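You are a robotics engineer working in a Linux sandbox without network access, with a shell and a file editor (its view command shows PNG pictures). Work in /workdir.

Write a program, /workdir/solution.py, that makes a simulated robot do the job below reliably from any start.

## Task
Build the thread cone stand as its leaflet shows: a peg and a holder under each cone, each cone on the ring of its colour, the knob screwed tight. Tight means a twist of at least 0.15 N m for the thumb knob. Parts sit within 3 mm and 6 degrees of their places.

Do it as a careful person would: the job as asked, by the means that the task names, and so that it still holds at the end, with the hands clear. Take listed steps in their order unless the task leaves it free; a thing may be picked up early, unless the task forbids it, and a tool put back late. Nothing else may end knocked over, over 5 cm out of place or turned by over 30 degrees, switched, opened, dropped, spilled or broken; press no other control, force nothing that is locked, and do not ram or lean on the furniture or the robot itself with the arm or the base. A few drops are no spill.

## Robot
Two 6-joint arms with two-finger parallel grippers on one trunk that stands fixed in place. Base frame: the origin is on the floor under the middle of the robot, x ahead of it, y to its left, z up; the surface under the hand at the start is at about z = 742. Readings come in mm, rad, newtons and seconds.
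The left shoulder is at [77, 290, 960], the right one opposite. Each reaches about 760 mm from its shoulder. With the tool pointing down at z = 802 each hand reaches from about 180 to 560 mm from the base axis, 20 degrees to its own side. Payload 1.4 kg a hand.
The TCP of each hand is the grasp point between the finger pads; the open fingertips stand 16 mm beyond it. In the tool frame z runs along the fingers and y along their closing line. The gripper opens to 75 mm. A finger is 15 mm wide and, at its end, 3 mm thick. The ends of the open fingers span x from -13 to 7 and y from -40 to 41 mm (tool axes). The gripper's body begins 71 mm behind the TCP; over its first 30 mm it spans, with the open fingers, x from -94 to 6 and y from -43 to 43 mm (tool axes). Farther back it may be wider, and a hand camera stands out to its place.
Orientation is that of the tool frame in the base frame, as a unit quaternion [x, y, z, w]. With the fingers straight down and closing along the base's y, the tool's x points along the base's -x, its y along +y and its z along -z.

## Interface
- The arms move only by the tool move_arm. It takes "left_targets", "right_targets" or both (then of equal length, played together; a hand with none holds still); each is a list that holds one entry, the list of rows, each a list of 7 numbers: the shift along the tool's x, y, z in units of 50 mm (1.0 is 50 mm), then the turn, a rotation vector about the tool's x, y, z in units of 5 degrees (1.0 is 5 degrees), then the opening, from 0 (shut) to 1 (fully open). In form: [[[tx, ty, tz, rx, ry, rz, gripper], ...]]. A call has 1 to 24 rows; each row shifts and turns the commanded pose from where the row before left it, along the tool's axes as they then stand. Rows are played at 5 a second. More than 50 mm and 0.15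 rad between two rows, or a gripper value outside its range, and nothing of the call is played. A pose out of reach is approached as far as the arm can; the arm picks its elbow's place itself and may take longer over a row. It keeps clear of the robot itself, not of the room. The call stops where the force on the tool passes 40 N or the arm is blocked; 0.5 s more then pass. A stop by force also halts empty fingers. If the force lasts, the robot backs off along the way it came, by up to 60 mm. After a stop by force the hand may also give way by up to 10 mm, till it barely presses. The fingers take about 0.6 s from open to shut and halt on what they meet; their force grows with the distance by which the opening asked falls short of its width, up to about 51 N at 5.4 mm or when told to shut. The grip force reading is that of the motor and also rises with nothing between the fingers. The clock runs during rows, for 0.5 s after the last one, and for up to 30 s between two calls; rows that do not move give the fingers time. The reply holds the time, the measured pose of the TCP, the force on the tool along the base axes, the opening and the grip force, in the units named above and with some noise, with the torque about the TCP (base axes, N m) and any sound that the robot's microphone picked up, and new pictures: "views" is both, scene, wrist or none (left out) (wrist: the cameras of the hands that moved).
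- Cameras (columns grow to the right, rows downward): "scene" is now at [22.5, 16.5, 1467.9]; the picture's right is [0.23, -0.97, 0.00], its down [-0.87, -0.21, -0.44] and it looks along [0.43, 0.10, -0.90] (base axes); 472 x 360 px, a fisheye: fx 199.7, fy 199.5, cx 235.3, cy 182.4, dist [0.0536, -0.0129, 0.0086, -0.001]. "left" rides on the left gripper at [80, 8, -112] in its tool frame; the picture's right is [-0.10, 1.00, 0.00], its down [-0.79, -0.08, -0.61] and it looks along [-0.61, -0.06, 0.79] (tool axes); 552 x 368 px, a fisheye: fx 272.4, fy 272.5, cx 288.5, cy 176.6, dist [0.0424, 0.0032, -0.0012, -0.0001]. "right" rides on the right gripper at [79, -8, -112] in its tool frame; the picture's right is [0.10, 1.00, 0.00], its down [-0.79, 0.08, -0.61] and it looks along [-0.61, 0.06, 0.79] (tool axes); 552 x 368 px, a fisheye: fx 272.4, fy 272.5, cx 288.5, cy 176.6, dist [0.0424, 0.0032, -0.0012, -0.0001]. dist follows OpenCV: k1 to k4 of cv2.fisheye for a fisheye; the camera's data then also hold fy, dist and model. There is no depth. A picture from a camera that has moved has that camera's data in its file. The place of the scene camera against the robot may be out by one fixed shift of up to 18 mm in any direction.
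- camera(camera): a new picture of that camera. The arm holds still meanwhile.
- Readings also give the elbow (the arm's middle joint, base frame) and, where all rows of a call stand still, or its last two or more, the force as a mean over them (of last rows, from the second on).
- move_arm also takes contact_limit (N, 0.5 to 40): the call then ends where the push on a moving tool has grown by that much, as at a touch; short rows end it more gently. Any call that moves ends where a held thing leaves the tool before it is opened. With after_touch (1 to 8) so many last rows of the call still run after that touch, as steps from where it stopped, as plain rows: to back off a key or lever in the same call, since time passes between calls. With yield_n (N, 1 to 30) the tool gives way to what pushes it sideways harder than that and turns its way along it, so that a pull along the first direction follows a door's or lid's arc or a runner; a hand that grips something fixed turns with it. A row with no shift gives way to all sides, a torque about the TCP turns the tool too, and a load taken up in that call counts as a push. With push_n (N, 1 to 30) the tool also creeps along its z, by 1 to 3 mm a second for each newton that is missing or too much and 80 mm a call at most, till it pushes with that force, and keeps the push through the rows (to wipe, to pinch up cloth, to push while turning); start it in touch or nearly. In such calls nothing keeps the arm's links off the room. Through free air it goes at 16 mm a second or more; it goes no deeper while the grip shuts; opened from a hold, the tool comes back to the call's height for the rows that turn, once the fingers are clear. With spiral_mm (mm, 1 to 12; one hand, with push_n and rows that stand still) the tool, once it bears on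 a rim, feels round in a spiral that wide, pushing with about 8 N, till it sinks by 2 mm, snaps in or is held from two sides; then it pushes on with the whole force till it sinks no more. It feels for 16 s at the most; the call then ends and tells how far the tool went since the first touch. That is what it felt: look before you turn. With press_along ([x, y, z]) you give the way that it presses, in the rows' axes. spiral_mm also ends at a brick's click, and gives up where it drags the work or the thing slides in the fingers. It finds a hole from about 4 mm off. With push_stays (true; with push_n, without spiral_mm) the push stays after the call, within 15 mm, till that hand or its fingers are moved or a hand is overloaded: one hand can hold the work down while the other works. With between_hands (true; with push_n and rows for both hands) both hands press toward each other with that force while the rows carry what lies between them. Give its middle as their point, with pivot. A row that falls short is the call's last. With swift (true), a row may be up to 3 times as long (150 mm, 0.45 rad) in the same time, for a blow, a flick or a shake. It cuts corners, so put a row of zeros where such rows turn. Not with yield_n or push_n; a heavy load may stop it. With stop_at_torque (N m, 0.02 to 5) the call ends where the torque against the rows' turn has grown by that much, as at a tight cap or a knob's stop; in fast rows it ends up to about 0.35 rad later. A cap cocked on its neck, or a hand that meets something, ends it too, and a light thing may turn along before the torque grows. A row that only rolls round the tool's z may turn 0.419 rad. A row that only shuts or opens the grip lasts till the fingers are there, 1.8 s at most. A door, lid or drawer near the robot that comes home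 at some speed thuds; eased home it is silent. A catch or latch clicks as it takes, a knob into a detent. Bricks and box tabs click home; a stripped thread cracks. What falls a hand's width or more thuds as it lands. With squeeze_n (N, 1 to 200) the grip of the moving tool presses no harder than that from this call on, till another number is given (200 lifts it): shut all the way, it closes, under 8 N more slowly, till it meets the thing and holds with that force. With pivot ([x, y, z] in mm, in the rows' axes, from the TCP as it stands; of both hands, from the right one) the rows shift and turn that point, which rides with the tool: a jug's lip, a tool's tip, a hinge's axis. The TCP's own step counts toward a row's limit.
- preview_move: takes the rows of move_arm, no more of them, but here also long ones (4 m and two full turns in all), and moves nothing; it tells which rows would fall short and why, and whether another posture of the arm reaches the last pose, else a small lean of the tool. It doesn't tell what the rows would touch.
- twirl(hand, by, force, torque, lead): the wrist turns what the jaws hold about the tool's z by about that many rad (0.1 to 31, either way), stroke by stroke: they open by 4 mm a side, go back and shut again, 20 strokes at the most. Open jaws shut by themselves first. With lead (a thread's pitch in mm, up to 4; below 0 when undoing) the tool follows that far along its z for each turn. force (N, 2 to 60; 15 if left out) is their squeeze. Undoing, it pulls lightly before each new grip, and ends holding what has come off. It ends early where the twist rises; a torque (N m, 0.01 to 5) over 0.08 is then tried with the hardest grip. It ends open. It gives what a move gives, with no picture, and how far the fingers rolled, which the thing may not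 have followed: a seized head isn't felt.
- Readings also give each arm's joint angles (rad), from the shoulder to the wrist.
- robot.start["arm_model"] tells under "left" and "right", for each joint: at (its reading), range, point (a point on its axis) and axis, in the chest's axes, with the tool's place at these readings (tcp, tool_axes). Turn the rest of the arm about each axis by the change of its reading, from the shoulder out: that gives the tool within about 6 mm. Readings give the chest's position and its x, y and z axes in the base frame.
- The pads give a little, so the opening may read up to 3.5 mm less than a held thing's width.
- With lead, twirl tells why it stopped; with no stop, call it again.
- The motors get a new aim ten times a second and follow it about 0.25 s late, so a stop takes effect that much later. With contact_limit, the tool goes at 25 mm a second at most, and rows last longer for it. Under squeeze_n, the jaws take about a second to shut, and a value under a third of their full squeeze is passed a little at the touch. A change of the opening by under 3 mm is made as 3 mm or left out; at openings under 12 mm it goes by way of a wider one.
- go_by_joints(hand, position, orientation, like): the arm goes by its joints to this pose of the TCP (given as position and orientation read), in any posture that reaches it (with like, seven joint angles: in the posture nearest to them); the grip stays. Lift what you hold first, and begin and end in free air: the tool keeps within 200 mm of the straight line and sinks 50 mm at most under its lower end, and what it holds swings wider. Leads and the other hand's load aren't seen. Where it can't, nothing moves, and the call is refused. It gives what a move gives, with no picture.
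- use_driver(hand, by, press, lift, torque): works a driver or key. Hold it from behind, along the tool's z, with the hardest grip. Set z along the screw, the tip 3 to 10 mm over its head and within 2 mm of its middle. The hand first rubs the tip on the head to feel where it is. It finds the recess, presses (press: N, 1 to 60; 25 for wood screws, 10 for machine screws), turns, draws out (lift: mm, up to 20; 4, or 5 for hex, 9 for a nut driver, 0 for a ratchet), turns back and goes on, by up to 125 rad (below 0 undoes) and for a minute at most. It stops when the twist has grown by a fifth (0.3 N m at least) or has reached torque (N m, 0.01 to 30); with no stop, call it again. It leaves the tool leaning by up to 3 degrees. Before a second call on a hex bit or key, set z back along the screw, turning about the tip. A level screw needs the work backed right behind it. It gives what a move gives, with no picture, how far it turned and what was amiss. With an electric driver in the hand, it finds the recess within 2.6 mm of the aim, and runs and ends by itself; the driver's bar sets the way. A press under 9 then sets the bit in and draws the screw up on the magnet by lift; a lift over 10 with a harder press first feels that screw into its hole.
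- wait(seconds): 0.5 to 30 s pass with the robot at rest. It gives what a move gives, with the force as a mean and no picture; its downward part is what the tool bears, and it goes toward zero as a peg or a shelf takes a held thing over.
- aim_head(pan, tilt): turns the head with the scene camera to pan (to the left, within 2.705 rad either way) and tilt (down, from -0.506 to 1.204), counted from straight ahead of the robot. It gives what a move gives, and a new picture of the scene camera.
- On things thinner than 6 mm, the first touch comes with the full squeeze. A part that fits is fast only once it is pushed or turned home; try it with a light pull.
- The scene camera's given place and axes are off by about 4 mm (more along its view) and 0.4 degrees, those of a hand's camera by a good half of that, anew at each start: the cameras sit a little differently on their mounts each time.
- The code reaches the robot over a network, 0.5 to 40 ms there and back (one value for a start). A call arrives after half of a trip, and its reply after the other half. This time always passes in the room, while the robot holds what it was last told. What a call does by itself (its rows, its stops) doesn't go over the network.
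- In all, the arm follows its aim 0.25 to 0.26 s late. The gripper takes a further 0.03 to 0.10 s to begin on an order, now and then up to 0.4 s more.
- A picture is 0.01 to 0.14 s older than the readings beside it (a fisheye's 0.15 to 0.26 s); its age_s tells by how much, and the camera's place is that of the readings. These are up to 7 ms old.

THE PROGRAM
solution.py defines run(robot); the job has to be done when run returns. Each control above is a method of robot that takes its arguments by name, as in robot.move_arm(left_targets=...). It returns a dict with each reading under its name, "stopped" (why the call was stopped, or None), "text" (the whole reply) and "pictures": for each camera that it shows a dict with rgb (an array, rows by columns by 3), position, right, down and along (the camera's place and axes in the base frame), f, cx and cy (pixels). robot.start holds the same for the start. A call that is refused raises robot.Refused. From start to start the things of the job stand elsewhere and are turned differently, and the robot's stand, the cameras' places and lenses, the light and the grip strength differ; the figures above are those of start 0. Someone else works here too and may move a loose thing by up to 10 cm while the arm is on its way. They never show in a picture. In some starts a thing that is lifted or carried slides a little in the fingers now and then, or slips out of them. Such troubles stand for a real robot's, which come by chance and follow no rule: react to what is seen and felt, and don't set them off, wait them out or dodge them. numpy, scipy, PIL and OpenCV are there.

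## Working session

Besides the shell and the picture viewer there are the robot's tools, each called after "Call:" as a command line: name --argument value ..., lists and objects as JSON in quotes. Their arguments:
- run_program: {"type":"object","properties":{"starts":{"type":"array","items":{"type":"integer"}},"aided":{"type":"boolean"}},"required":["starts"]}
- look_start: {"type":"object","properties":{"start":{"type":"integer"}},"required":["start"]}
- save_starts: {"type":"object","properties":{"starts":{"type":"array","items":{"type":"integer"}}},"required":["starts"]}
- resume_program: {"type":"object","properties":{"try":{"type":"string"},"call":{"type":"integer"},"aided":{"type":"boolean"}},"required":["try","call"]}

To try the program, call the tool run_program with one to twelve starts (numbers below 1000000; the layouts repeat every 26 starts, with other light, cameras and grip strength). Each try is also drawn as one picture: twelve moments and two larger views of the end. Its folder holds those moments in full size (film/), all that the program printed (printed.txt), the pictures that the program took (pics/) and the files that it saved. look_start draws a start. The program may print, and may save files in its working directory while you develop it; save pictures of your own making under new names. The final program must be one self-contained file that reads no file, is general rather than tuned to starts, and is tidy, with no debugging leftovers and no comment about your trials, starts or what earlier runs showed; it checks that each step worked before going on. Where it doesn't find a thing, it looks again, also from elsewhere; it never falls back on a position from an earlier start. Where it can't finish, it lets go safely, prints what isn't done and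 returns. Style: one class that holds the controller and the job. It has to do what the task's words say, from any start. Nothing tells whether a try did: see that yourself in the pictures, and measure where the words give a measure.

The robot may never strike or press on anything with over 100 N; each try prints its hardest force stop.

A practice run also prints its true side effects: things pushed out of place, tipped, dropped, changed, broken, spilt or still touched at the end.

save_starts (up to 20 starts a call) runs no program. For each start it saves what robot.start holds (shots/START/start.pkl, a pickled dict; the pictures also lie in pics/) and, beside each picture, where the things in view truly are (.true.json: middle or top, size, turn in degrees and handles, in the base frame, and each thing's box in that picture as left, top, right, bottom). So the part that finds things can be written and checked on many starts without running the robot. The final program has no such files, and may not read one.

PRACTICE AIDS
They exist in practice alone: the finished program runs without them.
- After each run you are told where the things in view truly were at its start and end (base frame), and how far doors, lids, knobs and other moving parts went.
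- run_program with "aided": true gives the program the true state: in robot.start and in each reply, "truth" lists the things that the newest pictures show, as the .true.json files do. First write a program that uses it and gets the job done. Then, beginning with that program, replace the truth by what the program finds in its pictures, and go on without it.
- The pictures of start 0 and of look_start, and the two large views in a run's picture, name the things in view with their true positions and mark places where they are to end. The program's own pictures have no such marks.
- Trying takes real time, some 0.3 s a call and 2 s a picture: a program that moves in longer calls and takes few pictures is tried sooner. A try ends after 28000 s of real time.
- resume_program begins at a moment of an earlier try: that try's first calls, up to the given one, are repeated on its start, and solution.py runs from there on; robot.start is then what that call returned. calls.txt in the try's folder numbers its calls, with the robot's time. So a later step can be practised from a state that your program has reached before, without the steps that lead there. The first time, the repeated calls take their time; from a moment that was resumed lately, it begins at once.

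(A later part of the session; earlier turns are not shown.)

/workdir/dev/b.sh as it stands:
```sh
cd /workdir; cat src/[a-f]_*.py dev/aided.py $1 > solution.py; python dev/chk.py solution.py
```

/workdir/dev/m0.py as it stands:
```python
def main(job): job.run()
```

```bash
cd /workdir; cat src/f_job.py
```

```text
    # ------------------------------------------------------------------------------------------------ handling

    def hover_over(self, arm, part, grip, place):
        self.travel(arm, joints_for(arm, shift(hover_height(part) * Z) @ part.pose @ grip), place.gap)

    def take_hold(self, arm, part, grip, place, squeeze):
        """Come down on a part till the tool has the pose grip in the part's frame, and shut the fingers."""
        self.line(arm, shift(8 * Z) @ part.pose @ grip)
        self.line(arm, part.pose @ grip, speed=0.2)
        if not self.settle(arm, part.pose @ grip):
            raise RuntimeError(f"the fingers were held up on their way to the {name(part)}")
        if is_lying(part.pose):
            self.play(arm, gap=0, squeeze_n=GENTLE_GRIP)
        self.move(arm, gap=0, hold=3, squeeze_n=squeeze)
        off = origin(inverse(self.tool(arm)) @ part.pose @ grip)
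        self.held = Record(arm=arm, part=part, place=place, grip=grip, source=part.pose,
                           pose=shift(off * [1, 0, 1]) @ inverse(grip))
        self.note('gripped', off, self.gap(arm), self.reading[arm.name + '_grip_force'])  #dbg
        if not self.grips():
            raise RuntimeError(f"the fingers missed the {name(part)}")

    def pick(self, arm, part, grip, place):
        """Take a part and lift it clear."""
        part.failed_grips.append(part.pose @ grip)
        self.hover_over(arm, part, grip, place)
        self.inspect(arm, part)
        self.take_hold(arm, part, grip, place, KINDS[part.kind].squeeze)
        part.failed_grips.clear()
        self.line(arm, shift(35 * Z) @ self.tool(arm), speed=0.3)
        self.check_hold(self.look(arm))

    def open_fingers(self, arm, gap):
        """Take the load off the arm, so that it doesn't spring, and open its fingers."""
        self.move(arm, [self.joints(arm)], hold=0)
        self.move(arm, [self.joints(arm)], gap, hold=3)
        arm.lag = np.zeros(6)

    def let_go(self):
        """Leave the held part where it is and rise clear of it. Returns views of it from below and from above."""
        arm, part, gap = self.held.arm, self.held.part, self.held.place.gap
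        part.pose, self.held = self.held_pose(), None
        self.open_fingers(arm, gap)
        close = self.look(arm)
        self.line(arm, shift(hover_height(part) * Z) @ self.tool(arm))
        return [close, self.look(arm)]

    def aim_at(self, seat, view):
        """From a view above a seat: where the held part has to go, by the base and by what stands there already."""
        kind = self.held.part.kind
        mouth = origin(seat) + KINDS[kind].entry * Z
        spread = self.find_base_again(view, mouth)
        goal, mouth = self.base.pose @ seat, carry(self.base.pose, mouth)
        for thing in self.fitted(KINDS[kind].onto):
            if np.allclose(origin(thing.seat - seat)[:2], 0):
                tilt = 1 if thing.kind == "peg" else 0.5
                found = self.find_fitted(view, thing, [0.6 * spread] * 3 + [tilt, tilt, 1])
                off = carry(found.pose @ inverse(thing.pose), mouth) - mouth
                self.note('onto', off, found.score, found.shown, 'err', self.error(thing, thing.pose, 1), '->', self.error(thing, found.pose, 1))  #dbg
                if found.score > GONE:
                    goal = shift(off * [1, 1, 0]) @ goal
        return goal

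    def bring(self, seat):
        """Carry the held part to just above its seat. Returns the seat as it is turned to suit, and the way to lean."""
        arm, part = self.held.arm, self.held.part
        spec = KINDS[part.kind]
        seats = seat @ turn(Z, np.arange(spec.sides) * 2 * np.pi / spec.sides)
        score, ways = self.rate_fits(arm, part, self.base.pose @ seat, inverse(seat) @ seats @ inverse(self.held.pose))
        best = stroke(score > 0)[0] if part.kind == "knob" and score.max() > 0 else score.argmax()
        self.note('bring', name(part), score[best], ways[best])  #dbg
        if np.isinf(score[best]):
            raise RuntimeError(f"the {name(part)} can't be fitted as it is held")
        above = shift((spec.clear + 22) * Z) @ self.base.pose @ seats[best]
        self.travel(arm, joints_for(arm, above @ inverse(self.held.pose)))
        return seats[best], ways[best]

    def height_over(self, goal):
        return origin(self.held_pose() - goal)[2]

    def hook_in(self, goal, way):
        """Lean the part so that its rim catches in the opening, draw it to the middle and stand it up.

        Returns the goal, with its height set by the touch; None if the part was held up on its way down.
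        """
        spec, arm, across = KINDS[self.held.part.kind], self.held.arm, np.cross(Z, way)
        mouth, draw = shift(spec.entry * Z) @ goal, np.sign(spec.drag) * way

        def at(height, along, lean):
            return shift(height * Z + along * draw) @ about(origin(mouth), turn(across, lean * spec.lean)) @ mouth

        back, tool, over = -abs(spec.drag), inverse(self.held.pose), spec.clear - spec.entry
        for height, speed, tolerance in sorted({(over + 12, 0.4, 2.5), (over + 5, 0.2, 1.2), (5, 0.2, 1.2)})[::-1]:
            self.line(arm, at(height, back, 1) @ tool, speed=speed)
            on_screw = self.height_over(mouth) > 8.5 > height and over > 0
            if on_screw or not self.settle(arm, at(height, back, 1) @ tool, tolerance):
                return None
            if speed < 0.3: self.trace('hover', mouth, draw)  #dbg
        if self.bear([(at(z, back, 1), -push * Z) for z, push in ((3, 0), (1, 0), (0, 0.8), (0, 1.6), (0, 2.5))]):
            return None
        self.trace('touch', mouth, draw)  #dbg
        touch = np.clip(self.height_over(mouth), -3, 8)
        mouth, along = shift(touch * Z) @ mouth, back / 3
        for force in DRAGS[:5 + spec.wobble // 2]:
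            off = origin(self.held_pose() - mouth)
            if off[2] < -min(spec.sink + 1, 3) or off @ draw > 8 + 1.6 * spec.wobble or self.reading["stopped"]:
                break
            aside = -np.clip(off @ across / 4, -0.5, 0.5)
            self.bear([(at(-1, along, 1), force * draw + (aside + side) * across - 2 * Z)
                       for side in (0, 0.7, -0.7, 0)])
            self.trace(f'drag {force}', mouth, draw)  #dbg
            along = np.clip(origin(self.held_pose() - mouth) @ draw, 0, spec.wobble)
        self.bear([(at(-1 - min(spec.sink + 1, 3) * share, max(along, 0), 1 - share), (1 - share) * draw - 3 * Z)
                   for share in np.arange(1, 7) / 6])
        self.trace('upright', mouth, draw)  #dbg
        return shift(touch * Z) @ goal

    def lower_onto(self, goal):
        """Lower the part straight over its peg. Returns the goal; None if the part was held up on its way down."""
        spec, arm, tool = KINDS[self.held.part.kind], self.held.arm, goal @ inverse(self.held.pose)
        self.settle(arm, shift((spec.clear + 22) * Z) @ tool)
        self.line(arm, shift((spec.entry + 10) * Z) @ tool)
        if not self.settle(arm, shift((spec.entry + 7) * Z) @ tool):
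            return None
        self.line(arm, shift(12 * Z) @ tool, speed=0.3)
        return goal

    def press(self, goal, push):
        """Press the part down with a force, rocking it a little so that it can't jam."""
        here = shift(max(self.height_over(goal), -5) * Z) @ goal
        rocks = turn(Z, np.arange(7) * 1.2)[:, :3, 0] * np.array([0.5, 1, 1, 1, 1, 0.5, 0])[:, None]
        forces = np.linspace(push - 3, push, 7)[:, None] * (0.1 * rocks - Z)
        stopped = self.bear([(here, force) for force in forces])
        self.trace(f'push {push:.0f}', goal, X)  #dbg
        return stopped

    def is_started(self, goal):
        """Whether the part has gone in: it sinks well under a light push, or else it withstands a light pull."""
        spec = KINDS[self.held.part.kind]
        for push in (6, 9) if spec.push > 9 else (4,):
            if self.height_over(goal) > spec.entry - 8:
                self.press(goal, push)
        *aside, height = origin(self.held_pose() - goal)
        if np.hypot(*aside) > 12 + spec.wobble:
            return False
        if spec.entry - spec.sink < height < spec.entry - 1.5 and spec.push > 10:
            self.bear([(shift(height * Z) @ goal, pull * Z) for pull in (-6, -3, 0, 1.5, 2.5)])
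            self.trace('pull', goal, X)  #dbg
            return self.height_over(goal) < height + 2
        return height <= spec.entry - spec.sink and (self.held.part.kind != "knob" or self.takes_thread(goal))

    def takes_thread(self, goal):
        """Give the knob its first turn and see that it is on the screw. If it is beside that, turn it back."""
        arm, end = self.held.arm, self.stroke_end(goal)
        self.turn_down(goal, 0, end)
        cross = self.find_fitted(self.look(arm), self.fitted("cross")[0], [2] * 6)
        *aside, _ = origin(inverse(cross.pose) @ self.tool(arm) @ self.held.pose)
        beside = cross.score > FOUND and np.hypot(*aside) > 5
        self.note('THREAD', np.r_[aside, _], cross.score, cross.shown, self.on_stud())  #dbg
        if beside:
            self.turn_down(goal, end, 0)
        return not beside

    def comes_away(self, goal):
        """Lift the part after a miss. One that its hole holds back has gone in after all."""
        arm, spec = self.held.arm, KINDS[self.held.part.kind]
        arm.lag = np.zeros(6)
        self.line(arm, shift((spec.clear + 22) * Z) @ goal @ inverse(self.held.pose))
        if spec.push > 10 and self.height_over(goal) < spec.entry + 2:
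            self.note('STUCK', self.height_over(goal))  #dbg
            arm.lag = np.zeros(6)
            return False
        return True

    def push_home(self, goal):
        """Press the part into its place with a force that grows till it is there. Returns whether it got there."""
        if self.held.part.kind == "cone" and self.centre(goal):
            return True
        firm = KINDS[self.held.part.kind].push
        least, most = firm - 10 * (self.held.part.tries == 1), firm + 5 if self.held.pose[2, 2] < -np.cos(STEEP) else 10
        for push in range(10, most + 1, 5):
            before = self.height_over(goal)
            stopped, height = self.press(goal, push), self.height_over(goal)
            if stopped or height < (-6 if firm > 10 else 3) or push >= least and before < 3 and before - height < 2:
                break
        here = shift(origin(self.held_pose() - goal)) @ goal
        self.bear([(here, -force * Z) for force in np.linspace(push, 1, push // 4 + 1)[1:]])
        self.trace('eased', goal, X)  #dbg
        return before < 3 or before - 2 < origin(here - goal)[2] < 6 or origin(here - goal)[2] < 0.5

    def slide_down(self, goal):
        """Lower a holder along its peg."""
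        *aside, height = origin(self.held_pose() - goal)
        self.bear([(shift([*aside, z]) @ goal, -Z) for z in np.linspace(height, 2, int(abs(height) / 8) + 2)[1:]])
        self.trace('slid', goal, X)  #dbg

    def centre(self, goal):
        """Lower a cone in short steps, in the middle of its play on the holder. Returns whether it came down freely."""
        arm, tool = self.held.arm, goal @ inverse(self.held.pose)
        free = all(self.settle(arm, shift(height * Z) @ tool, 0.7) for height in (10, 6, 3))
        self.trace('slid', goal, X); self.trace('eased', goal, X)  #dbg
        return free and not self.bear([(shift(height * Z) @ goal, 0 * Z) for height in (1.5, 0)])

    def engage(self, seat):
        """Get the held part started in or on what takes it at its seat. Returns its goal."""
        arm, part = self.held.arm, self.held.part
        spec, misses, slid = KINDS[part.kind], 0, True
        for attempt in range(len(NEAR_MISSES)):
            if slid:
                seat, way = self.bring(seat)
            view = self.look(arm)
            slid = self.check_hold(view, suspect=attempt > 0)
            if slid:
                misses = 0
                continue
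            goal, (along, aside) = self.aim_at(seat, view), NEAR_MISSES[misses]
            if spec.lean:
                reverse = misses % 2 and self.rate_leans(arm, part, goal, goal @ inverse(self.held.pose), [-way])[0] > 0
                lean = -way if reverse else way
                tried = shift(along * np.sign(spec.drag) * lean + aside * np.cross(Z, way)) @ goal
                felt = self.hook_in(tried, lean)
            else:
                tried = shift(1.5 * along * way + 2.5 * aside * np.cross(Z, way)) @ goal
                felt = self.lower_onto(tried)
            felt = None if felt is None else shift(origin(felt - tried)) @ goal
            if felt is None or not self.is_started(felt):
                self.note('MISSED')  #dbg
                felt, misses = None if self.comes_away(goal) else goal, misses + 1
            if felt is not None:
                part.seat, part.proud = seat, self.height_over(felt)
                return felt
        raise RuntimeError(f"the {name(part)} did not go in")

    def leave(self, goal, felt_home):
        """Let go of a part at its seat. It is home if it looks so, and felt so unless it slides home by itself."""
        arm, part = self.held.arm, self.held.part
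        part.proud = 0.0 if felt_home else max(self.height_over(goal), 0)
        views = self.let_go()
        down = self.check_seat(views, part) and (felt_home or KINDS[part.kind].push == 10) and part.proud < 4
        part.home = down and (part.kind != "cone" or self.is_centred(arm, part, views[-1]))

    def fit(self, seat):
        """Start the held part in its seat on the base, and send it home if this grip allows."""
        part = self.held.part
        part.tries = 1
        goal = self.engage(seat)
        if part.kind == "holder":
            self.slide_down(goal)
        self.leave(goal, part.kind != "knob" and self.push_home(goal))

    def finish(self, part):
        """Take a better grip on a part that is started, and push or screw it home."""
        options = []
        for arm in self.arms:
            for tilt, grips in zip(TILTS, grip_poses(part)):
                scores = self.rate_fits(arm, part, self.base.pose @ part.seat, grips, leaning=False)[0]
                first, count = stroke(scores > 0) if part.kind == "knob" else (scores.argmax(), 0)
                score = scores[first] + 5 * count - 10 * abs(tilt - 0.2) - 30 * (tilt > STEEP)
                options.append((score, arm, grips[first]))
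        score, arm, grip = max(options, key=lambda option: option[0])
        self.note('===== FINISH', name(part), arm.name, np.degrees(np.arctan2(-grip[2, 0], -grip[2, 2])), score)  #dbg
        if np.isinf(score):
            raise RuntimeError(f"the {name(part)} is out of reach at its seat")
        self.hover_over(arm, part, grip, usual_hold(part))
        if not self.check_seat([self.look(arm)], part):
            part.pose = part.seat = None
            raise RuntimeError(f"the {name(part)} is not at its seat")
        goal = self.base.pose @ part.seat
        part.pose = shift(carry(part.pose, origin(grip)) - carry(goal, origin(grip))) @ goal
        if part.kind == "knob":
            goal = shift(origin(part.pose - goal) * [1, 1, 0]) @ goal
            self.take_hold(arm, part, grip, usual_hold(part), LIGHT_GRIP)
            self.leave(goal, self.screw(goal, grip))
        else:
            self.take_hold(arm, part, grip, usual_hold(part), KINDS[part.kind].squeeze)
            self.leave(goal, self.push_home(goal))

    def twist(self):
        return self.reading[self.held.arm.name + "_torque"][2]

    def stroke_end(self, goal):
        """How far the hand can turn the knob clockwise from its goal."""
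        angles = np.arange(0, -5, -0.13)
        scores = self.rate_fits(self.held.arm, self.held.part, goal, turn(Z, angles) @ inverse(self.held.pose))[0]
        return angles[np.argmin(np.r_[scores[1:] > 0, False])]

    def turn_down(self, goal, start, end, **options):
        here, steps = shift(self.height_over(goal) * Z) @ goal, int(abs(start - end) / 0.13) + 2
        self.bear([(here @ turn(Z, angle), -3 * Z) for angle in np.linspace(start, end, steps)[1:]], **options)
        self.trace('turned', goal @ turn(Z, end), X)  #dbg

    def screw(self, goal, grip):
        """Turn the knob down stroke by stroke with a light grip, then tighten it with a hard one, if it can be."""
        arm, end, stiff = self.held.arm, self.stroke_end(goal), False
        for _ in range(int(50 / max(-end, 0.8)) + 4):
            angle = 0.0
            while angle > end and not (stiff and self.twist() >= TIGHT):
                step = end if not stiff else -0.035 if self.twist() > STIFF else -0.1
                self.turn_down(goal, angle, angle + step)
                angle += step
            if stiff and self.twist() >= TIGHT:
                eased = heading(inverse(goal) @ self.held_pose()) + MAST_PLAY
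                self.turn_down(goal, eased, eased, squeeze_n=LIGHT_GRIP / 3)
                return True
            stiff = self.twist() > STIFF
            self.open_fingers(arm, 46)
            self.follow(arm, joints_for(arm, shift(3 * Z) @ goal @ turn(Z, np.linspace(end, 0, 12)[1:]) @ grip))
            self.settle(arm, shift(3 * Z) @ goal @ grip, 1)
            self.knob_truth(arm)  #dbg
            self.move(arm, gap=0, hold=3, squeeze_n=KINDS["knob"].squeeze if stiff else LIGHT_GRIP)
            if not self.grips():
                break
        return False

    def set_down(self, spot, rest):
        """Lower the held part to a pose on the table, from which it comes to rest at another, and let go.

        Where it has turned in the fingers by more than the hand can make up for, it is set down as it hangs.
        """
        arm, part, tool = self.held.arm, self.held.part, inverse(self.held.pose)
        if np.isinf(self.rate(arm, part, rises([6, 40]) @ spot @ tool, self.held.place)):
            hanging = spot @ self.held.grip @ self.held.pose
            spot = shift((lowest(part, spot) - lowest(part, hanging)) * Z) @ hanging
        self.travel(arm, joints_for(arm, shift(40 * Z) @ spot @ tool))
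        self.line(arm, shift(6 * Z) @ spot @ tool)
        self.settle(arm, shift(5 * Z) @ spot @ tool, 3)
        self.bear([(shift(z * Z) @ spot, -push * Z) for z, push in ((2, 0), (0, 0), (0, 1.5), (0, 3), (0, 5))])
        self.trace('set down', spot, X)  #dbg
        self.let_go()
        part.pose, part.relays = shift(origin(part.pose - spot) * [1, 1, 0]) @ rest, part.relays + 1

    def free_spots(self, part, rest, goal):
        """Poses for a part that rests in this way on free places among the things, the handiest on its way first."""
        headings, least = (1, 25) if is_upright(rest) else (KINDS[part.kind].height // 20 + 1, 12)
        spots = grid(np.arange(250, 600, 35), np.arange(-525, 526, 35), [self.table] * headings)
        poses = shift(spots) @ turn(Z, self.random.uniform(0, 2 * np.pi, len(spots))) @ rest
        balls = np.array(KINDS[part.kind].balls)
        middles = carry(poses, balls[:, :3])
        room = np.minimum(room_at(middles, self.known(part)), room_in(self.worktop, middles) + 35)
        room = (room - balls[:, 3]).min(1)
        detour = (np.linalg.norm(spots - origin(part.pose), axis=1) + np.linalg.norm(spots - origin(goal), axis=1)
                  + np.abs(spots[:, 0] - 380) - 3 * np.minimum(room, 90))
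        return [poses[k] for k in np.argsort(detour) if room[k] > least]

    def plan_relay(self, part, rest, picks, place):
        """The best way to bring a part to rest in this way where it can be gripped to be fitted, or to be stood up.

        Failing that, a lying part is brought to where it can be gripped from above and turned round.
        """
        spec, goals = KINDS[part.kind], [self.base.pose @ seat for seat in self.seats_for(part)]
        if is_upright(rest):
            tilts = TILTS
            fits = [np.max([self.rate_fits(arm, part, goal, grip_poses(part))[0].max(1) for goal in goals], 0)
                    for arm in self.arms]
        else:
            tilts = np.r_[TILTS, np.pi / 2]
            fits = [np.where(tilts < np.pi / 2, ROOMY, 1)] * len(self.arms)
        leans = ANY_TILTS - np.sign(ANY_TILTS) * np.arccos(rest[2, 2])
        tips = np.clip(leans, -0.26, 0.26) * (spec.height < place.width and abs(rest[2, 2] - part.pose[2, 2]) > 0.5)
        best = None
        for count, spot in enumerate(self.free_spots(part, rest, goals[0])):
            if best and best.onward > 1 and count > 20:
                break
            onward = max(np.minimum(self.rate_picks(arm, part, spot, tilts)[0].max(1), fit).max()
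                         for arm, fit in zip(self.arms, fits))
            for arm, (pick_scores, pick_tools) in zip(self.arms, picks) if onward > 0 else []:
                set_scores, set_tools = self.rate_picks(arm, part, spot, ANY_TILTS - tips, place)
                ease = np.minimum(pick_scores.max(1), set_scores.max(1))
                scores = ease - np.abs(leans - 0.2) + onward
                k = scores.argmax()
                if np.isfinite(scores[k]) and (best is None or scores[k] > best.score):
                    grip = inverse(part.pose) @ pick_tools[k, pick_scores[k].argmax()]
                    pose = set_tools[k, set_scores[k].argmax()] @ inverse(grip)
                    best = Record(score=scores[k], ease=ease[k], onward=onward, arm=arm, grip=grip, place=place,
                                  rest=spot, pose=shift((self.table - lowest(part, pose)) * Z) @ pose)
        return best

    def relay_plans(self, part, fallen):
        """Ways to set a part down better: upright if that can be done, else lying. Other holds serve only for that."""
        for place in KINDS[part.kind].holds[:None if fallen else 1]:
            picks = [self.rate_picks(arm, part, part.pose, ANY_TILTS, place) for arm in self.arms]
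            for rest in resting_poses(part, fallen) if np.isfinite([scores for scores, _ in picks]).any() else []:
                if is_lying(rest) or is_upright(rest) and place is usual_hold(part):
                    self.foreseen = self.still_to_come(part.kind)
                    plan = self.plan_relay(part, rest, picks, place)
                    self.foreseen = []
                    yield plan

    def relay(self, part):
        """Pick a part that can't be fitted as it rests, to set it down better. Returns whether that can be done."""
        fallen, plan = not is_upright(part.pose), None
        if part.relays < MOST_RELAYS and (fallen or part.kind not in RODS):
            for other in filter(None, self.relay_plans(part, fallen)):
                plan = other if plan is None or other.ease > plan.ease else plan
                if plan.ease > 18 or part.relays:
                    break
        if plan:
            self.note('RELAY', name(part), plan.arm.name, origin(part.pose), origin(plan.pose), plan.ease, plan.place.at, np.degrees(np.arccos(plan.rest[2, 2].clip(-1, 1))))  #dbg
            self.errand = lambda: self.set_down(plan.pose, plan.rest)
            self.pick(plan.arm, part, plan.grip, plan.place)
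        return plan is not None

    # ------------------------------------------------------------------------------------------------ the steps

    def open_seats(self, kind):
        """The seats of a kind of part that are still empty, by the colour of their ring."""
        places = RINGS if kind in ("peg", "holder", "cone") else {None: (0, 0)}
        seats = {colour: shift([*at, KINDS[kind].foot]) for colour, at in places.items()}
        return {colour: seat for colour, seat in seats.items()
                if not any(np.allclose(origin(seat - part.seat), 0) for part in self.fitted(kind))}

    def seats_for(self, part):
        return [seat for colour, seat in self.open_seats(part.kind).items() if part.colour in (None, colour)]

    def still_to_come(self, kind):
        """The parts that will stand on the base by the time that this kind has its turn."""
        return [new_thing(earlier, self.base.pose @ seat) for earlier in list(KINDS)[:list(KINDS).index(kind)]
                for seat in self.open_seats(earlier).values()]

    def hemmed_in(self, kind):
        """Loose parts for later steps that can be reached now, but no more once the stand has grown."""
        for part in [thing for thing in self.loose() if thing.kind not in (*RODS, kind) and thing.pose is not None]:
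            if np.linalg.norm(origin(part.pose - self.base.pose)) < 250:
                self.foreseen = self.still_to_come(part.kind)
                then = max(self.rate_picks(arm, part, part.pose)[0].max() for arm in self.arms)
                self.foreseen = []
                if then < 0 <= max(self.rate_picks(arm, part, part.pose)[0].max() for arm in self.arms):
                    yield part

    def fetch(self, kind):
        """Pick one more part of a kind: of those that suit each other, the pair whose seat is farthest away."""
        seats = self.open_seats(kind)
        parts = [thing for thing in self.loose() if thing.kind == kind and thing.pose is not None]
        if not parts:
            raise RuntimeError(f"no {kind} is to be seen")
        goals = [self.base.pose @ seat for seat in seats.values()]
        plans = self.plan(parts, goals)
        scores = np.full((len(parts), len(seats)), -100.0)
        for pair, plan in plans.items():
            scores[pair] = plan.score
        scores[np.array([[part.colour not in (None, colour) for colour in seats] for part in parts])] = -1000
        i, j = max(zip(*linear_sum_assignment(-scores)),
                   key=lambda pair: min(scores[pair], 25) + 0.05 * goals[pair[1]][0, 3])
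        hole_unseen = kind == "knob" and is_lying(parts[i].pose)
        if (scores[i, j] < 0 or hole_unseen) and self.relay(parts[i]):
            return
        if (i, j) not in plans:
            raise RuntimeError(f"the {name(parts[i])} can't be brought to its place")
        plan = plans[i, j]
        self.note('=====', name(plan.part), plan.arm.name, np.degrees(plan.tilt), plan.score, origin(plan.part.pose), list(seats)[j])  #dbg
        self.errand = lambda: self.fit(list(seats.values())[j])
        self.pick(plan.arm, plan.part, plan.grip, usual_hold(plan.part))

    def undone(self):
        """The parts that are not yet home, in the leaflet's order."""
        return [thing for kind in KINDS for thing in self.things if thing.kind == kind and not thing.home]

    def next_step(self):
        started = [part for part in self.undone() if part.seat is not None]
        if self.held:
            self.errand()
        elif started and started[0].tries < 4:
            started[0].tries += 1
            self.finish(started[0])
        elif started:
            print(f"The {name(started[0])} sits no better after several tries, and may not be home.")
            started[0].home = True
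        elif not any(self.relay(part) for part in self.hemmed_in(self.undone()[0].kind)):
            self.fetch(self.undone()[0].kind)

    def free_hand(self, keep=()):
        """Let go of a part that is lost or started at its seat; put any other back, unless it is of a kind to keep."""
        if self.held:
            self.play(self.held.arm, hold=4)
        if self.held and not self.grips():
            arm, part, gap = self.held.arm, self.held.part, self.held.place.gap
            part.pose, part.seat, part.relays, self.held = None, None, 0, None
            self.open_fingers(arm, gap)
            above = shift(hover_height(part) * Z) @ self.tool(arm)
            if self.clearance(arm, [joints_for(arm, above)], arm.gap)[0] > LEAST_ROOM:
                self.line(arm, above)
        elif self.held and self.held.part.seat is not None:
            self.let_go()
        elif self.held and self.held.part.kind not in keep:
            self.set_down(self.held.source, self.held.source)

    def build(self):
        """Go through the steps. After a mishap, see anew where everything is and go on from there."""
        self.get_bearings()
        for _ in range(MOST_MISHAPS):
            try:
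                self.free_hand(keep=RODS)
                self.survey()
                self.report()  #dbg
                while self.undone():
                    self.next_step()
                return
            except (RuntimeError, self.robot.Refused) as trouble:
                self.note('TROUBLE', trouble)  #dbg
                print(f"Looking again, because {trouble}.")

    def run(self):
        for stage in (self.build, self.free_hand, self.park):
            try:
                stage()
            except (RuntimeError, self.robot.Refused) as trouble:
                print(f"Stopped, because {trouble}.")
        print("Not in place: " + ", ".join(map(name, self.undone())) if self.undone() else "The stand is built.")
```

```bash
cd /workdir; cat src/e_see.py; cat dev/aided.py dev/judge.py
```

```text
    # ------------------------------------------------------------------------------------------------ looking

    def known(self, but=None):
        return [thing for thing in self.things if thing.pose is not None and thing is not but]

    def loose(self):
        """The parts that are neither fitted nor held."""
        return [thing for thing in self.things
                if thing.kind in KINDS and thing.seat is None and not (self.held and thing is self.held.part)]

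    def fitted(self, kind):
        return [thing for thing in self.things if thing.kind == kind and thing.seat is not None]

    def set_base(self, pose):
        self.base.pose = pose
        for thing in self.things:
            if thing.seat is not None:
                thing.pose = None if pose is None else pose @ thing.seat @ shift(thing.proud * Z)

    def balance(self, camera, view):
        """Set a view's tones against those of the table's top, as this camera has seen it so far."""
        bare = on_table(on_level(view, self.table), -150) & np.isinf(depth_map(view, self.known()))
        self.table_tones.setdefault(camera, []).append(view.tone[::2, ::2][bare][::20])
        view.tone = view.tone - np.median(np.vstack(self.table_tones[camera]), 0)
        return view

    def look(self, arm):
        """A picture from a hand's camera. The sides of a held rod show against the fingers, so these count as open."""
        picture = self.robot.camera(camera=arm.name)["pictures"][arm.name]
        if self.held:
            self.held.part.pose = self.held_pose()
        hand = Record(kind="hand", pose=self.tool(arm), pieces=hand_pieces(self.gap(arm) + 7 * (self.gap(arm) < 20)))
        return self.balance(arm.name, new_view(picture, hand.pose @ arm.mount, [hand]))

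    def look_from_head(self, pan):
        picture = self.robot.aim_head(pan=pan, tilt=1.0)["pictures"]["scene"]
        return self.balance("scene", new_view(picture, camera_pose(picture)))

    def look_round(self, arm):
        """Pictures from high over a hand's half of the table, each time from slightly other places."""
        views, stations = [], LOOKOUTS + self.random.uniform(-0.1, 0.1, LOOKOUTS.shape) * [1, 0, 0, 0, 1, 1]
        for station in stations[self.clearance(arm, stations, FULL_GAP, self.holds(arm)) > LEAST_ROOM]:
            self.travel(arm, station, None if self.holds(arm) else FULL_GAP)
            views.append(self.look(arm))
        return views

    def best_views(self, views, thing):
        """The few views that show most of a thing."""
        shares = [match([view], [depth_map(view, self.known(thing))], thing, thing.pose[None]).shown[0]
                  for view in views]
        worth = [share ** 2 / np.linalg.norm(middle(thing) - origin(view.pose)) for share, view in zip(shares, views)]
        return [views[k] for k in np.argsort(worth)[:-4:-1]]

    def find_near(self, views, thing, spread=4, spin=3, askew=0):
        """Find a thing close to where it is taken to be."""
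        return locate(self.best_views(views, thing), thing, self.known(thing), shift(middle(thing)),
                      [spread, spread, askew, askew, askew, spin])

    def guesses(self, views, thing, fallen):
        """A few poses that a missing thing may have, where the views show its tint."""
        tint, spin = tints_of(thing)[0], 180 if fallen else 90 if thing is self.rack else 45
        alike = [other for other in self.known() if other.pieces[0].tint in (tint, None)]
        seeds = [(likeness(view.tone[::2, ::2], TINTS[tint]) > 0.6) & np.isinf(depth_map(view, alike))
                 for view in views]
        hidden = [depth_map(view, self.known()) for view in views]
        for floor in (0, BASE_TOP) if fallen else (0,):
            for rest in resting_poses(thing, fallen):
                guess = new_thing(thing.kind, shift((self.table + floor) * Z) @ rest)
                levels = [on_level(view, middle(guess)[2]) * [1, 1, 0] for view in views]
                blobs = [cells & on_table(level - 400 * X * (thing is self.leaflet))
                         for cells, level in zip(seeds, levels)]
                spots = np.vstack([level[cells] for cells, level in zip(blobs, levels)])
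                odds = np.concatenate([blob_shares(cells) for cells in blobs])
                odds *= (room_at(spots + (self.table + 20) * Z, self.known()) < 0) == bool(floor)
                if odds.any():
                    spots = self.random.choice(spots, 1000, p=odds / odds.sum())
                    yield from likely_poses(views, hidden, thing, guess.pose, spots, np.radians(spin), self.random)

    def can_rest(self, part):
        """Whether a part at its pose is clear of all else, and has the table or a thing under it."""
        under = np.r_[middle(part)[:2], lowest(part, part.pose) - 8]
        needed = np.ptp(corners(part), axis=0).min() / 2 - (10 if part.kind == "cone" else 2)
        return (room_at(middle(part), self.known()) > needed
                and (under[2] < self.table or room_at(under, self.known()) < 0))

    def search(self, views, thing, least, fallen=False, askew=0):
        """Look all over the views for a thing: standing as it was laid out, or fallen, and then maybe propped askew.

        It gets a new pose only where that scores more than least. Returns the score.
        """
        best, thing.pose = Record(score=least, pose=thing.pose), None
        if thing.kind in RODS and not fallen and self.rack.pose is not None:
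            poses, spreads = [self.rack.pose @ shift([x, 0, RACK_FLOOR]) for x in RACK_SLOTS], (3, 0)
        else:
            poses, spreads = self.guesses(views, thing, fallen), (leeway(thing), 12)
        for guess in (new_thing(thing.kind, pose, thing.colour) for pose in poses):
            if best.score < SURE and room_at(middle(guess), self.known()) > 3:
                found = self.find_near(views, guess, *spreads, askew)
                guess.pose = found.pose
                if found.score > best.score and found.shown > 0.5 and (thing.kind not in KINDS or self.can_rest(guess)):
                    best = found
        thing.pose = best.pose
        if thing is self.base and best.pose is not None:
            self.set_base(turned_to_rings(self.best_views(views, thing)[0], best.pose))
        self.note('SEARCH', name(thing), fallen, *([] if best.pose is None else [middle(thing), best.pose[2, 2], best.score, 1.0]))  #dbg
        return best.score

    def take_stock(self, views, things):
        """Bring what is known of these things up to date with the views."""
        for thing in things:
            if thing.pose is not None:
                found = self.find_near(views, thing)
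                if found.shown > 0.4:
                    if found.score <= FOUND: self.note('LOST', name(thing), origin(thing.pose), found.score, found.shown)  #dbg
                    thing.pose = found.pose if found.score > FOUND else None
        self.set_base(self.base.pose)
        missing = [thing for thing in things if thing.pose is None]
        for thing, score in zip(missing, [self.search(views, thing, FOUND) for thing in missing]):
            least = FOUND if thing.pose is None else score + 0.15
            for askew in (0, 6):
                if thing.kind in KINDS and least < SURE:
                    least = self.search(views, thing, least, fallen=True, askew=askew) + 0.1

    def sight_base(self, view, spread):
        """The camera's pose in the frame of the base, which may seem so far off, and the share of its rings seen."""
        frame = shift(middle(self.base))
        pose = nudged(self.base, frame, seek([view], [depth_map(view, self.known(self.base))], self.base, frame,
                                             spread * np.array([1, 1, 0.5, 0.1, 0.1, 0.15])))
        cameras = inverse(np.array([pose, self.base.pose]))[:, None] @ view.pose
        cameras = (cameras @ turn(np.radians(grid(*[np.linspace(-2, 2, 5)] * 3)))).reshape(-1, 4, 4)
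        return fit_rings(view, cameras[ring_scores(view, cameras).argmax()], inverse(self.base.pose) @ view.pose,
                         spread * np.array([1, 1, 0.25, 0.05, 0.05, 0.25]) * (1 if spread < 5 else 10))

    def calibration_stations(self, arm, count=7):
        """Joint angles from which a hand's camera sees the base's rings well, as unlike each other as can be."""
        *place, yaw, tilt, roll = self.random.uniform([-230, -330, 130, -2.2, -0.3, -0.6],
                                                      [130, 330, 300, 2.2, 0.7, 0.6], (8000, 6)).T
        axes = turn(Z, yaw) @ turn(Y, np.pi - tilt) @ turn(X, roll)
        tools = shift(origin(self.base.pose) + np.transpose(place)) @ axes
        view = new_view(self.robot.start["pictures"][arm.name], arm.mount)
        rings = carry(self.base.pose, ring_marks(6)[0])
        pixels = project(view, rings, tools @ arm.mount)
        hand = depth_map(view, [Record(kind="hand", pose=np.eye(4), pieces=hand_pieces(FULL_GAP))])
        shown = (np.isinf(at_cells(hand, pixels + [0, 15])) & in_picture(view, pixels, 20)).mean(1)
        away = origin(tools @ arm.mount) - rings.mean(0)
        q = joints_for(arm, tools)
        worth = shown ** 3 * np.minimum(unit(away)[:, 2], 0.8) / np.maximum(np.linalg.norm(away, axis=1), 280)
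        worth[q[:, 2] <= 0.9] = 0
        for way in (0 * Z, X, -X, Y, -Y):
            tried = worth > 0.3 * worth.max()
            beside = joints_for(arm, shift(30 * way) @ tools[tried])
            worth[tried] *= self.clearance(arm, beside, FULL_GAP) >= TRAVEL_ROOM
            worth[~tried] = 0
        chosen = [np.argmax(worth / (1 + np.abs(q[:, 5])))]
        while len(chosen) < count:
            unlike = np.linalg.norm(np.clip(q[:, None] - q[chosen], -1, 1), axis=-1).min(1)
            chosen.append(np.argmax(unlike * worth ** 1.5))
        self.note('stations', (worth > 0).sum(), worth[chosen] * 3500)  #dbg
        return q[sorted((k for k in chosen if worth[k] > 0), key=lambda k: -np.inf if k == chosen[0] else q[k, 5])]

    def calibrate(self, arm):
        """Find what an arm's readings and its camera's mount are off by, from views of the base's rings."""
        angles, cameras, misfit = [], [], np.inf
        for station in self.calibration_stations(arm):
            if self.clearance(arm, [station], FULL_GAP)[0] > LEAST_ROOM:
                self.travel(arm, station)
                camera, share = self.sight_base(self.look(arm), 8 if cameras else 25)
                self.note('cal', arm.name, share)  #dbg
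                if share > 0.4:
                    angles.append(joints_for(arm.given, self.read_tool(arm)))
                    cameras.append(self.base.pose @ camera)
                    model, misfit = fit_arm(arm, np.array(angles), np.array(cameras), middle(self.base))
                    vars(arm).update(vars(model))
        self.note('calibrated', len(cameras), misfit, np.degrees(arm.offsets), origin(arm.root - arm.given.root))  #dbg
        return len(cameras) >= 5 and misfit < 2.5

    def find_large_things(self):
        """Find base, leaflet and rack from the head, or failing that from the hands."""
        large = [self.base, self.leaflet, self.rack]
        for pan in (0.0, 0.4, -0.4):
            if pan == 0 or any(thing.pose is None for thing in large):
                self.take_stock([self.look_from_head(pan)], large)
        for arm in self.arms:
            for view in self.look_round(arm) if any(thing.pose is None for thing in large) else []:
                self.take_stock([view], [thing for thing in large if thing.pose is None])
        if self.base.pose is None or self.rack.pose is None:
            raise RuntimeError("the base or the rack of pegs is nowhere to be seen")

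    def get_bearings(self):
        """With the arms out of the head's sight, find the large things; then fit each arm's model against the base."""
        for arm in self.arms:
            self.follow(arm, [self.joints(arm) - [0, 0.35, 0, 0, 0, 0], PARKED])
        for _ in range(3):
            self.find_large_things()
            self.foreseen = [new_thing("clutter", shift(self.table * Z))]
            self.foreseen += [new_thing("mast", self.rack.pose @ shift([x, 0, RACK_FLOOR])) for x in RACK_SLOTS[::4]]
            if all(self.calibrate(arm) for arm in self.arms):
                self.trunk.pose = shift(sum(origin(arm.root - arm.given.root) for arm in self.arms) / 2)
                self.foreseen = []
                return
            self.park()
        raise RuntimeError("the hands' cameras don't agree with the arms' readings")

    def survey(self):
        """Look over the whole table with both hands, and find where all loose things now are."""
        arms = [self.held.arm] if self.held else sorted(self.arms, key=self.is_parked)
        views = [view for arm in arms for view in self.look_round(arm)]
        self.take_stock(views, [self.base, self.rack] + self.loose())
        if self.base.pose is None:
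            raise RuntimeError("the base is nowhere to be seen")
        self.worktop = self.worktop or footprint(self.known(self.trunk))
        for part in self.loose():
            for seat in self.seats_for(part):
                if part.pose is None and part.tries:
                    self.see_seated(views, part, seat, 2.5, FOUND)

    def rings_in_sight(self, view, pose):
        """The share of the base's rings that a view's camera can see from a pose, past all things and its own hand."""
        points, outward, _ = ring_marks()
        rings = carry(self.base.pose, [points - 6.5 * outward, points + 6.5 * outward])
        pixels, away = project(view, rings, pose), rings - origin(pose)
        clear = depths(origin(pose), unit(away), self.known(self.base)) > np.linalg.norm(away, axis=-1)
        return (clear & np.isinf(at_cells(depth_map(view, []), pixels)) & in_picture(view, pixels, 10)).all(0).mean()

    def find_base_again(self, view, point):
        """Set the base's pose from a hand's picture, so that it is right against this hand at a point on the base.

        Returns how far off it may still be: more where too little of its rings is in sight.
        """
        self.set_base(shift((self.table - self.base.pose[2, 3]) * Z) @ self.base.pose)
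        due = self.rings_in_sight(view, view.pose)
        for spread in (4, 15):
            camera, share = self.sight_base(view, spread)
            if share > max(0.1, 0.3 * due):
                seen = view.pose @ inverse(camera)
                pose = shift(carry(seen, point)) @ turn(Z, heading(seen)) @ shift(-point)
                self.note('base', share, due, origin(pose - self.base.pose), np.degrees(rotation_vector(seen @ inverse(self.base.pose))))  #dbg
                self.set_base(pose)
                return 0.5
            self.note('NO BASE', share, due)  #dbg
            if due < 0.35 or spread > 4 and self.find_near([view], self.base).score > FOUND:
                return 2.5
        raise RuntimeError("the base is no longer where it was")

    def inspect(self, arm, part):
        """From just above a loose part, see that it is still there, exactly where, and the knob's way up."""
        view = self.look(arm)
        found = locate([view], part, self.known(part), shift(middle(part)), [4.5, 4.5, 2.5, 0, 0, 2])
        self.note('inspect', origin(found.pose - part.pose), found.score, found.shown, 'err', self.error(part, found.pose))  #dbg
        if found.score > GONE:
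            part.pose = found.pose
        elif found.shown > 0.25:
            part.pose = None
            raise RuntimeError(f"the {name(part)} is no longer where it was")
        if part.kind == "knob" and found.score > GONE and not is_lying(part.pose):
            self.note('HOLE', hole_depth(view, part), part.pose[2, 2])  #dbg
            if (hole_depth(view, part) > HOLE_DARK) == is_upright(part.pose):
                part.pose = about(middle(part), turn(X, np.pi)) @ part.pose
                raise RuntimeError("the knob is the other way up")

    def find_fitted(self, view, thing, spreads):
        """Find a part of the stand, which can lean with the rod that bears it."""
        foot = self.base.pose @ shift(origin(thing.seat) * [1, 1, 0] + MAST_FOOT * Z)
        return locate([view], thing, self.known(thing), foot, spreads)

    def see_seated(self, views, part, seat, spread, least=GONE):
        """Whether a part shows at a seat, home or as proud as it was felt to be. If it does, note how it stands."""
        home, best = self.base.pose @ seat, Record(score=least, pose=None)
        for height in {0, 8 * round(part.proud / 8)}:
            guess = new_thing(part.kind, home @ shift(height * Z), part.colour)
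            guess.marks = [values[carry(seat, part.marks[0])[:, 2] > BASE_TOP - 1] for values in part.marks]
            found = locate(views, guess, self.known(part), guess.pose, [spread, spread, 4, 1.5, 1.5, 2])
            self.note('VERIFY', name(part), part.proud, origin(found.pose - home), found.score, found.shown, 'true', self.true_seat(guess, seat))  #dbg
            if found.score > best.score and origin(found.pose - home)[2] > -6:
                best = found
        if best.pose is not None:
            part.pose, part.seat, part.proud = best.pose, seat, max(origin(best.pose - home)[2], 0)
        return best.pose is not None

    def check_seat(self, views, part):
        return self.see_seated(views, part, part.seat, self.find_base_again(views[-1], origin(part.seat)))

    def look_with_rings(self, arm, part, view):
        """In place of a view: one of a fitted part from where the hand sees most of the base's rings with it."""
        tools = (rises([70, 110])[:, None, None] @ part.pose @ grip_poses(part)).reshape(-1, 4, 4)
        stations = joints_for(arm, tools)
        free = self.clearance(arm, stations, arm.gap) > TRAVEL_ROOM - 5
        if not free.any():
            return view
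        shares = np.array([self.rings_in_sight(view, tool @ arm.mount) for tool in tools[free]])
        worth = shares - 0.03 * np.linalg.norm(stations[free] - self.joints(arm), axis=1)
        self.note('ELSEWHERE', free.sum(), shares[worth.argmax()], np.degrees(np.arccos(-tools[free][worth.argmax()][2, 2])))  #dbg
        self.travel(arm, stations[free][worth.argmax()])
        return self.look(arm)

    def is_centred(self, arm, cone, view):
        """Whether a cone stands in the middle of its ring, as nearly as can be told."""
        spread = self.find_base_again(view, origin(cone.seat))
        if spread > 1:
            view = self.look_with_rings(arm, cone, view)
            spread = self.find_base_again(view, origin(cone.seat))
        home = self.base.pose @ cone.seat
        found = locate([view], new_thing("cone", home, cone.colour), self.known(cone), home, [2, 2, 1, 0.2, 0.2, 0])
        self.note('CENTRE', name(cone), spread, origin(found.pose - home), found.score, found.shown, 'true', self.true_seat(cone, cone.seat))  #dbg
        return np.hypot(*origin(found.pose - home)[:2]) < 1.6 + 0.4 * spread

    def grips(self):
        """Whether the fingers stand as wide as the part that they should hold."""
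        return abs(self.gap(self.held.arm) + 1 - self.held.place.width) < 5

    def check_hold(self, view, suspect=False):
        """See that the part is in the fingers, and how it sits there. Returns whether it has slid a good way.

        Where that is suspected, less evidence of it will do.
        """
        part, tool = self.held.part, self.tool(self.held.arm)
        if not self.grips():
            raise RuntimeError(f"the {name(part)} is not in the fingers")
        tilt = np.arctan2(self.held.pose[0, 2], self.held.pose[2, 2])
        pads, others = tool @ shift(self.held.place.beyond * Z) @ turn(Y, tilt), self.known(part)
        still, sunk = (new_thing(part.kind, part.pose, part.colour, HELD_MARKS) for _ in range(2))
        hidden, lower = [depth_map(view, others)], rises(-np.arange(4, hover_height(part) - 24, 1.5)) @ part.pose
        sunk.pose = lower[match([view], hidden, sunk, lower, 2.5).evidence.argmax()]
        ways = [locate([view], still, others, pads, [0.8, 0.5, 0.5, 0.2, 0.2, 0.3]),
                locate([view], sunk, others, pads, [1, 0.5, 1.5, 0.2, 1, 0.3]),
                locate([view], still, others, pads, [2, 0.4, 2.5, 0.3, 16 if suspect else 8, 0.5])]
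        evidence = match([view], hidden, still, np.array([way.pose for way in ways]), 1.5).evidence
        found = ways[np.argmax(evidence - ([0, 0.04, 0.05] if suspect else [0, 0.11, 0.2]))]
        self.evidence = evidence  #dbg
        if found is not ways[0]: self.note('SLID', evidence * 100)  #dbg
        self.note('hold', origin(inverse(pads) @ found.pose @ inverse(part.pose) @ pads), np.degrees(rotation_vector(inverse(pads) @ found.pose @ inverse(part.pose) @ pads)), found.score, found.shown, 'err', self.error(part, part.pose), '->', self.error(part, found.pose), 'gap', self.gap(self.held.arm))  #dbg
        before = part.pose
        if found.score > GONE and found.shown > 0.4:
            part.pose, self.held.pose = found.pose, inverse(tool) @ found.pose
        return np.linalg.norm(origin(part.pose - before)) > 7 or np.linalg.norm((part.pose - before)[:3, 2]) > 0.1

import pickle,time,traceback
np.set_printoptions(precision=1,suppress=True,linewidth=220)
KN={'cone stand base':'base','spool peg':'peg','cone holder':'holder','square mast':'mast','thread guide cross':'cross','thumb knob':'knob','peg holder':'rack','cone stand leaflet':'leaflet'}
def tkind(t): return KN.get(t['name'],'cone' if 'thread cone' in t['name'] else None)
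def tpose(t):
    k=tkind(t); H=KINDS[k].height if k in KINDS else t['foot_top_z'][1]-t['foot_top_z'][0]
    return shift([*t['centre'][:2],(t['centre'][2]-H/2+t['foot_top_z'][0])/2])@turn(Z,np.radians(t['yaw']))
class Spy:
    def __init__(s,r): s.r=r; s.start=r.start; s.Refused=r.Refused; s.n=0; s.truth=r.start.get('truth',[]); s.pics=[]; s.job=None; s.last=r.start
    def __getattr__(s,k):
        f=getattr(s.r,k)
        def g(**kw):
            out=f(**kw); s.n+=1
            if 'clock' in out: s.last=out
            if out.get('pictures'):
                s.truth=out.get('truth',[]); j=s.job
                for c,p in out['pictures'].items():
                    s.pics.append(dict(n=s.n,cam=c,pic=p,truth=s.truth,state=j.state(),reading={a:b for a,b in s.last.items() if a not in('pictures','truth')}))
            if k=='move_arm' or k=='twirl':
                t=[l for l in out['text'].split('\n') if not l.startswith(('left_','right_','chest','head','clock','left j','right j','stops so far'))]
                if t: s.job.note('   TEXT',t)
            return out
        return g
class Dev(ConeStandJob):
    def __init__(s,robot):
        s.f=open('notes.txt','w'); s.robot=Spy(robot); s.robot.job=s; s.marks={}
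        if robot.start.get('clock',1)==0: ConeStandJob.__init__(s,s.robot)
    def state(s): return pickle.dumps({k:v for k,v in s.__dict__.items() if k not in('robot','f','reading','views','marks','errand','fetch','finish','get_bearings')})
    def note(s,*a): print(f"{s.robot.n:4d} {s.robot.last['clock']:6.1f}",*[f'{v:.2f}' if isinstance(v,float) else v for v in a],file=s.f,flush=True)
    def mark(s): s.marks[s.robot.n]=s.state()
    def trace(s,tag,goal,way):
        d=origin(s.held_pose()-goal); h=s.held.arm.name; s.mark()
        s.note('  ',tag,np.array([d@way,d@np.cross(Z,way),d[2]]),'rot',np.degrees(rotation_vector(s.held_pose()@inverse(goal))),'F',s.reading[h+'_ft_force'],'T',s.reading[h+'_torque'])
    def next_step(s):
        if not s.held: s.mark(); s.note('MARK')
        if s.robot.last['clock']>s.LIMIT: raise SystemExit
        return ConeStandJob.next_step(s)
    LIMIT=1800
    def dump(s):
        for k in range(0,len(s.robot.pics),50): pickle.dump(s.robot.pics[k:k+50],open(f'pics{k//50}.pkl','wb'))
        pickle.dump(s.marks,open('marks.pkl','wb'))
    def load(s,run,n):
        s.__dict__.update(pickle.loads(pickle.load(open(f'/workdir/runs/{run}/marks.pkl','rb'))[n])); s.robot.n=n; s.reading=s.robot.wait(seconds=0.5); s.views=[]
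class Aided(Dev):
    def near(s,part,pose=None):
        P=origin(part.pose if pose is None else pose)-origin(getattr(s,'drift',np.eye(4))@s.base.pose-s.base.pose)
        c=[t for t in s.robot.truth if tkind(t)==part.kind and (part.colour is None or part.colour in t['name'])]
        return min(c,key=lambda t:np.linalg.norm(origin(tpose(t))-P)) if c else None
    def trace(s,tag,goal,way):
        Dev.trace(s,tag,goal,way)
        if s.SEE:
            s.move(s.held.arm,hold=1); v=s.look(s.held.arm); part=s.held.part; t=s.near(part); b=s.near(s.base)
            if t and b and part.kind!='knob':
                d=carry(s.drift0,t['centre'])-carry(goal,KINDS[part.kind].height/2*Z)
                s.note('        true mid',np.array([d@way,d@np.cross(Z,way),d[2]]),'tilt',t['tilt'],'base',b['centre'],b['yaw'])
            c=[u for u in s.robot.truth if tkind(u)=='cross']
            if t and c and part.kind=='knob':
                d=np.subtract(t['centre'],c[0]['centre'])-9*Z-9.5*s.held_pose()[:3,2]; s.note('  R',np.array([d@way,d@np.cross(Z,way),d[2]]).round())
    SEE=False
    def aim_at(s,seat,view):
        g=Dev.aim_at(s,seat,view); s.drift0=getattr(s,'drift',None); return g
    def true(s,t):
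        b=[u for u in s.robot.truth if tkind(u)=='base']
        if b: s.drift=s.base.pose@inverse(tpose(b[0]))
        return carry(s.drift,t['centre'])
    def error(s,part,pose,top=0):
        t=s.near(part,pose)
        if not t: return '?'
        return f"{carry(pose,KINDS[part.kind].height/2*Z)-s.true(t)} tilt {np.degrees(np.arccos(pose[2,2].clip(-1,1))):.1f}/{t['tilt']}"
    def true_seat(s,part,seat):
        t=s.near(part); b=s.near(s.base)
        return t and b and f"{carry(inverse(tpose(b)),t['centre'])-KINDS[part.kind].height/2*Z-origin(seat)} tilt {t['tilt']} base {b['centre']} {b['yaw']}"
    def knob_truth(s,arm):
        if not s.robot.truth: return
        s.look(arm); T={tkind(t):t for t in s.robot.truth}
        if 'knob' in T and 'cross' in T: s.note('   KNOB',np.subtract(T['knob']['centre'],T['cross']['centre'])-18.5*Z,T['knob']['yaw'],T['knob']['tilt'],T['cross']['yaw'])
    def on_stud(s):
        T={tkind(t):t for t in s.robot.truth}
        return 'knob' in T and 'cross' in T and f"true {carry(turn(Z,-np.radians(T['cross']['yaw'])),np.subtract(T['knob']['centre'],T['cross']['centre']))-.5*Z} tilt {T['knob']['tilt']}/{T['cross']['tilt']}"
    QUIET=False
    def verdict(s):
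        T=s.robot.truth; b=[t for t in T if tkind(t)=='base']
        if b: s.note('END',*[f"{tkind(t)[:4]}{carry(inverse(tpose(b[0])),t['centre']).round().astype(int).tolist()}t{t['tilt']}".replace(' ','') for t in T if tkind(t) in KINDS and np.abs(carry(inverse(tpose(b[0])),t['centre'])[:2]).max()<100])
    def report(s):
        T={}
        for p in s.robot.pics[-10:]: T.update({(t['name'],tuple(np.round(t['centre']))):t for t in p['truth']})
        s.robot.truth=list(T.values()); o=[]
        for t in s.loose():
            u=t.pose is not None and s.near(t)
            o.append(name(t)+':MISSING' if t.pose is None else f"{t.kind[:2]}{np.linalg.norm(middle(t)-s.true(u)):.0f}" if u else '?')
        s.note('REPORT',*o)
def run(robot):
    job=Aided(robot)
    try: main(job)
    except (Exception,SystemExit): job.note(traceback.format_exc()[-900:])
    finally:
        job.robot.aim_head(pan=0,tilt=1.0); job.verdict(); job.dump()
        if job.QUIET: robot.aim_head(pan=2.7,tilt=-0.5)
import sys,numpy as np
R={"r":(-52,-52),"y":(52,-52),"g":(52,52),"b":(-52,52)}
for l in sys.stdin:
    v=list(map(float,l.split())); s,bx,by,bz,a=v[:5]; a=np.radians(a); M=np.array([[np.cos(a),np.sin(a)],[-np.sin(a),np.cos(a)]]); P=np.array(v[5:]).reshape(-1,3)
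    print(int(s),*[f"{n}:{np.linalg.norm(M@(p[:2]-[bx,by])-R.get(n,(0,0))):.1f}/z{p[2]-bz:.0f}" for n,p in zip(['r','y','g','b','mast','cross','knob'],P)])
```

```bash
cd /workdir; sh dev/b.sh dev/m0.py
```

```text
unused time
```

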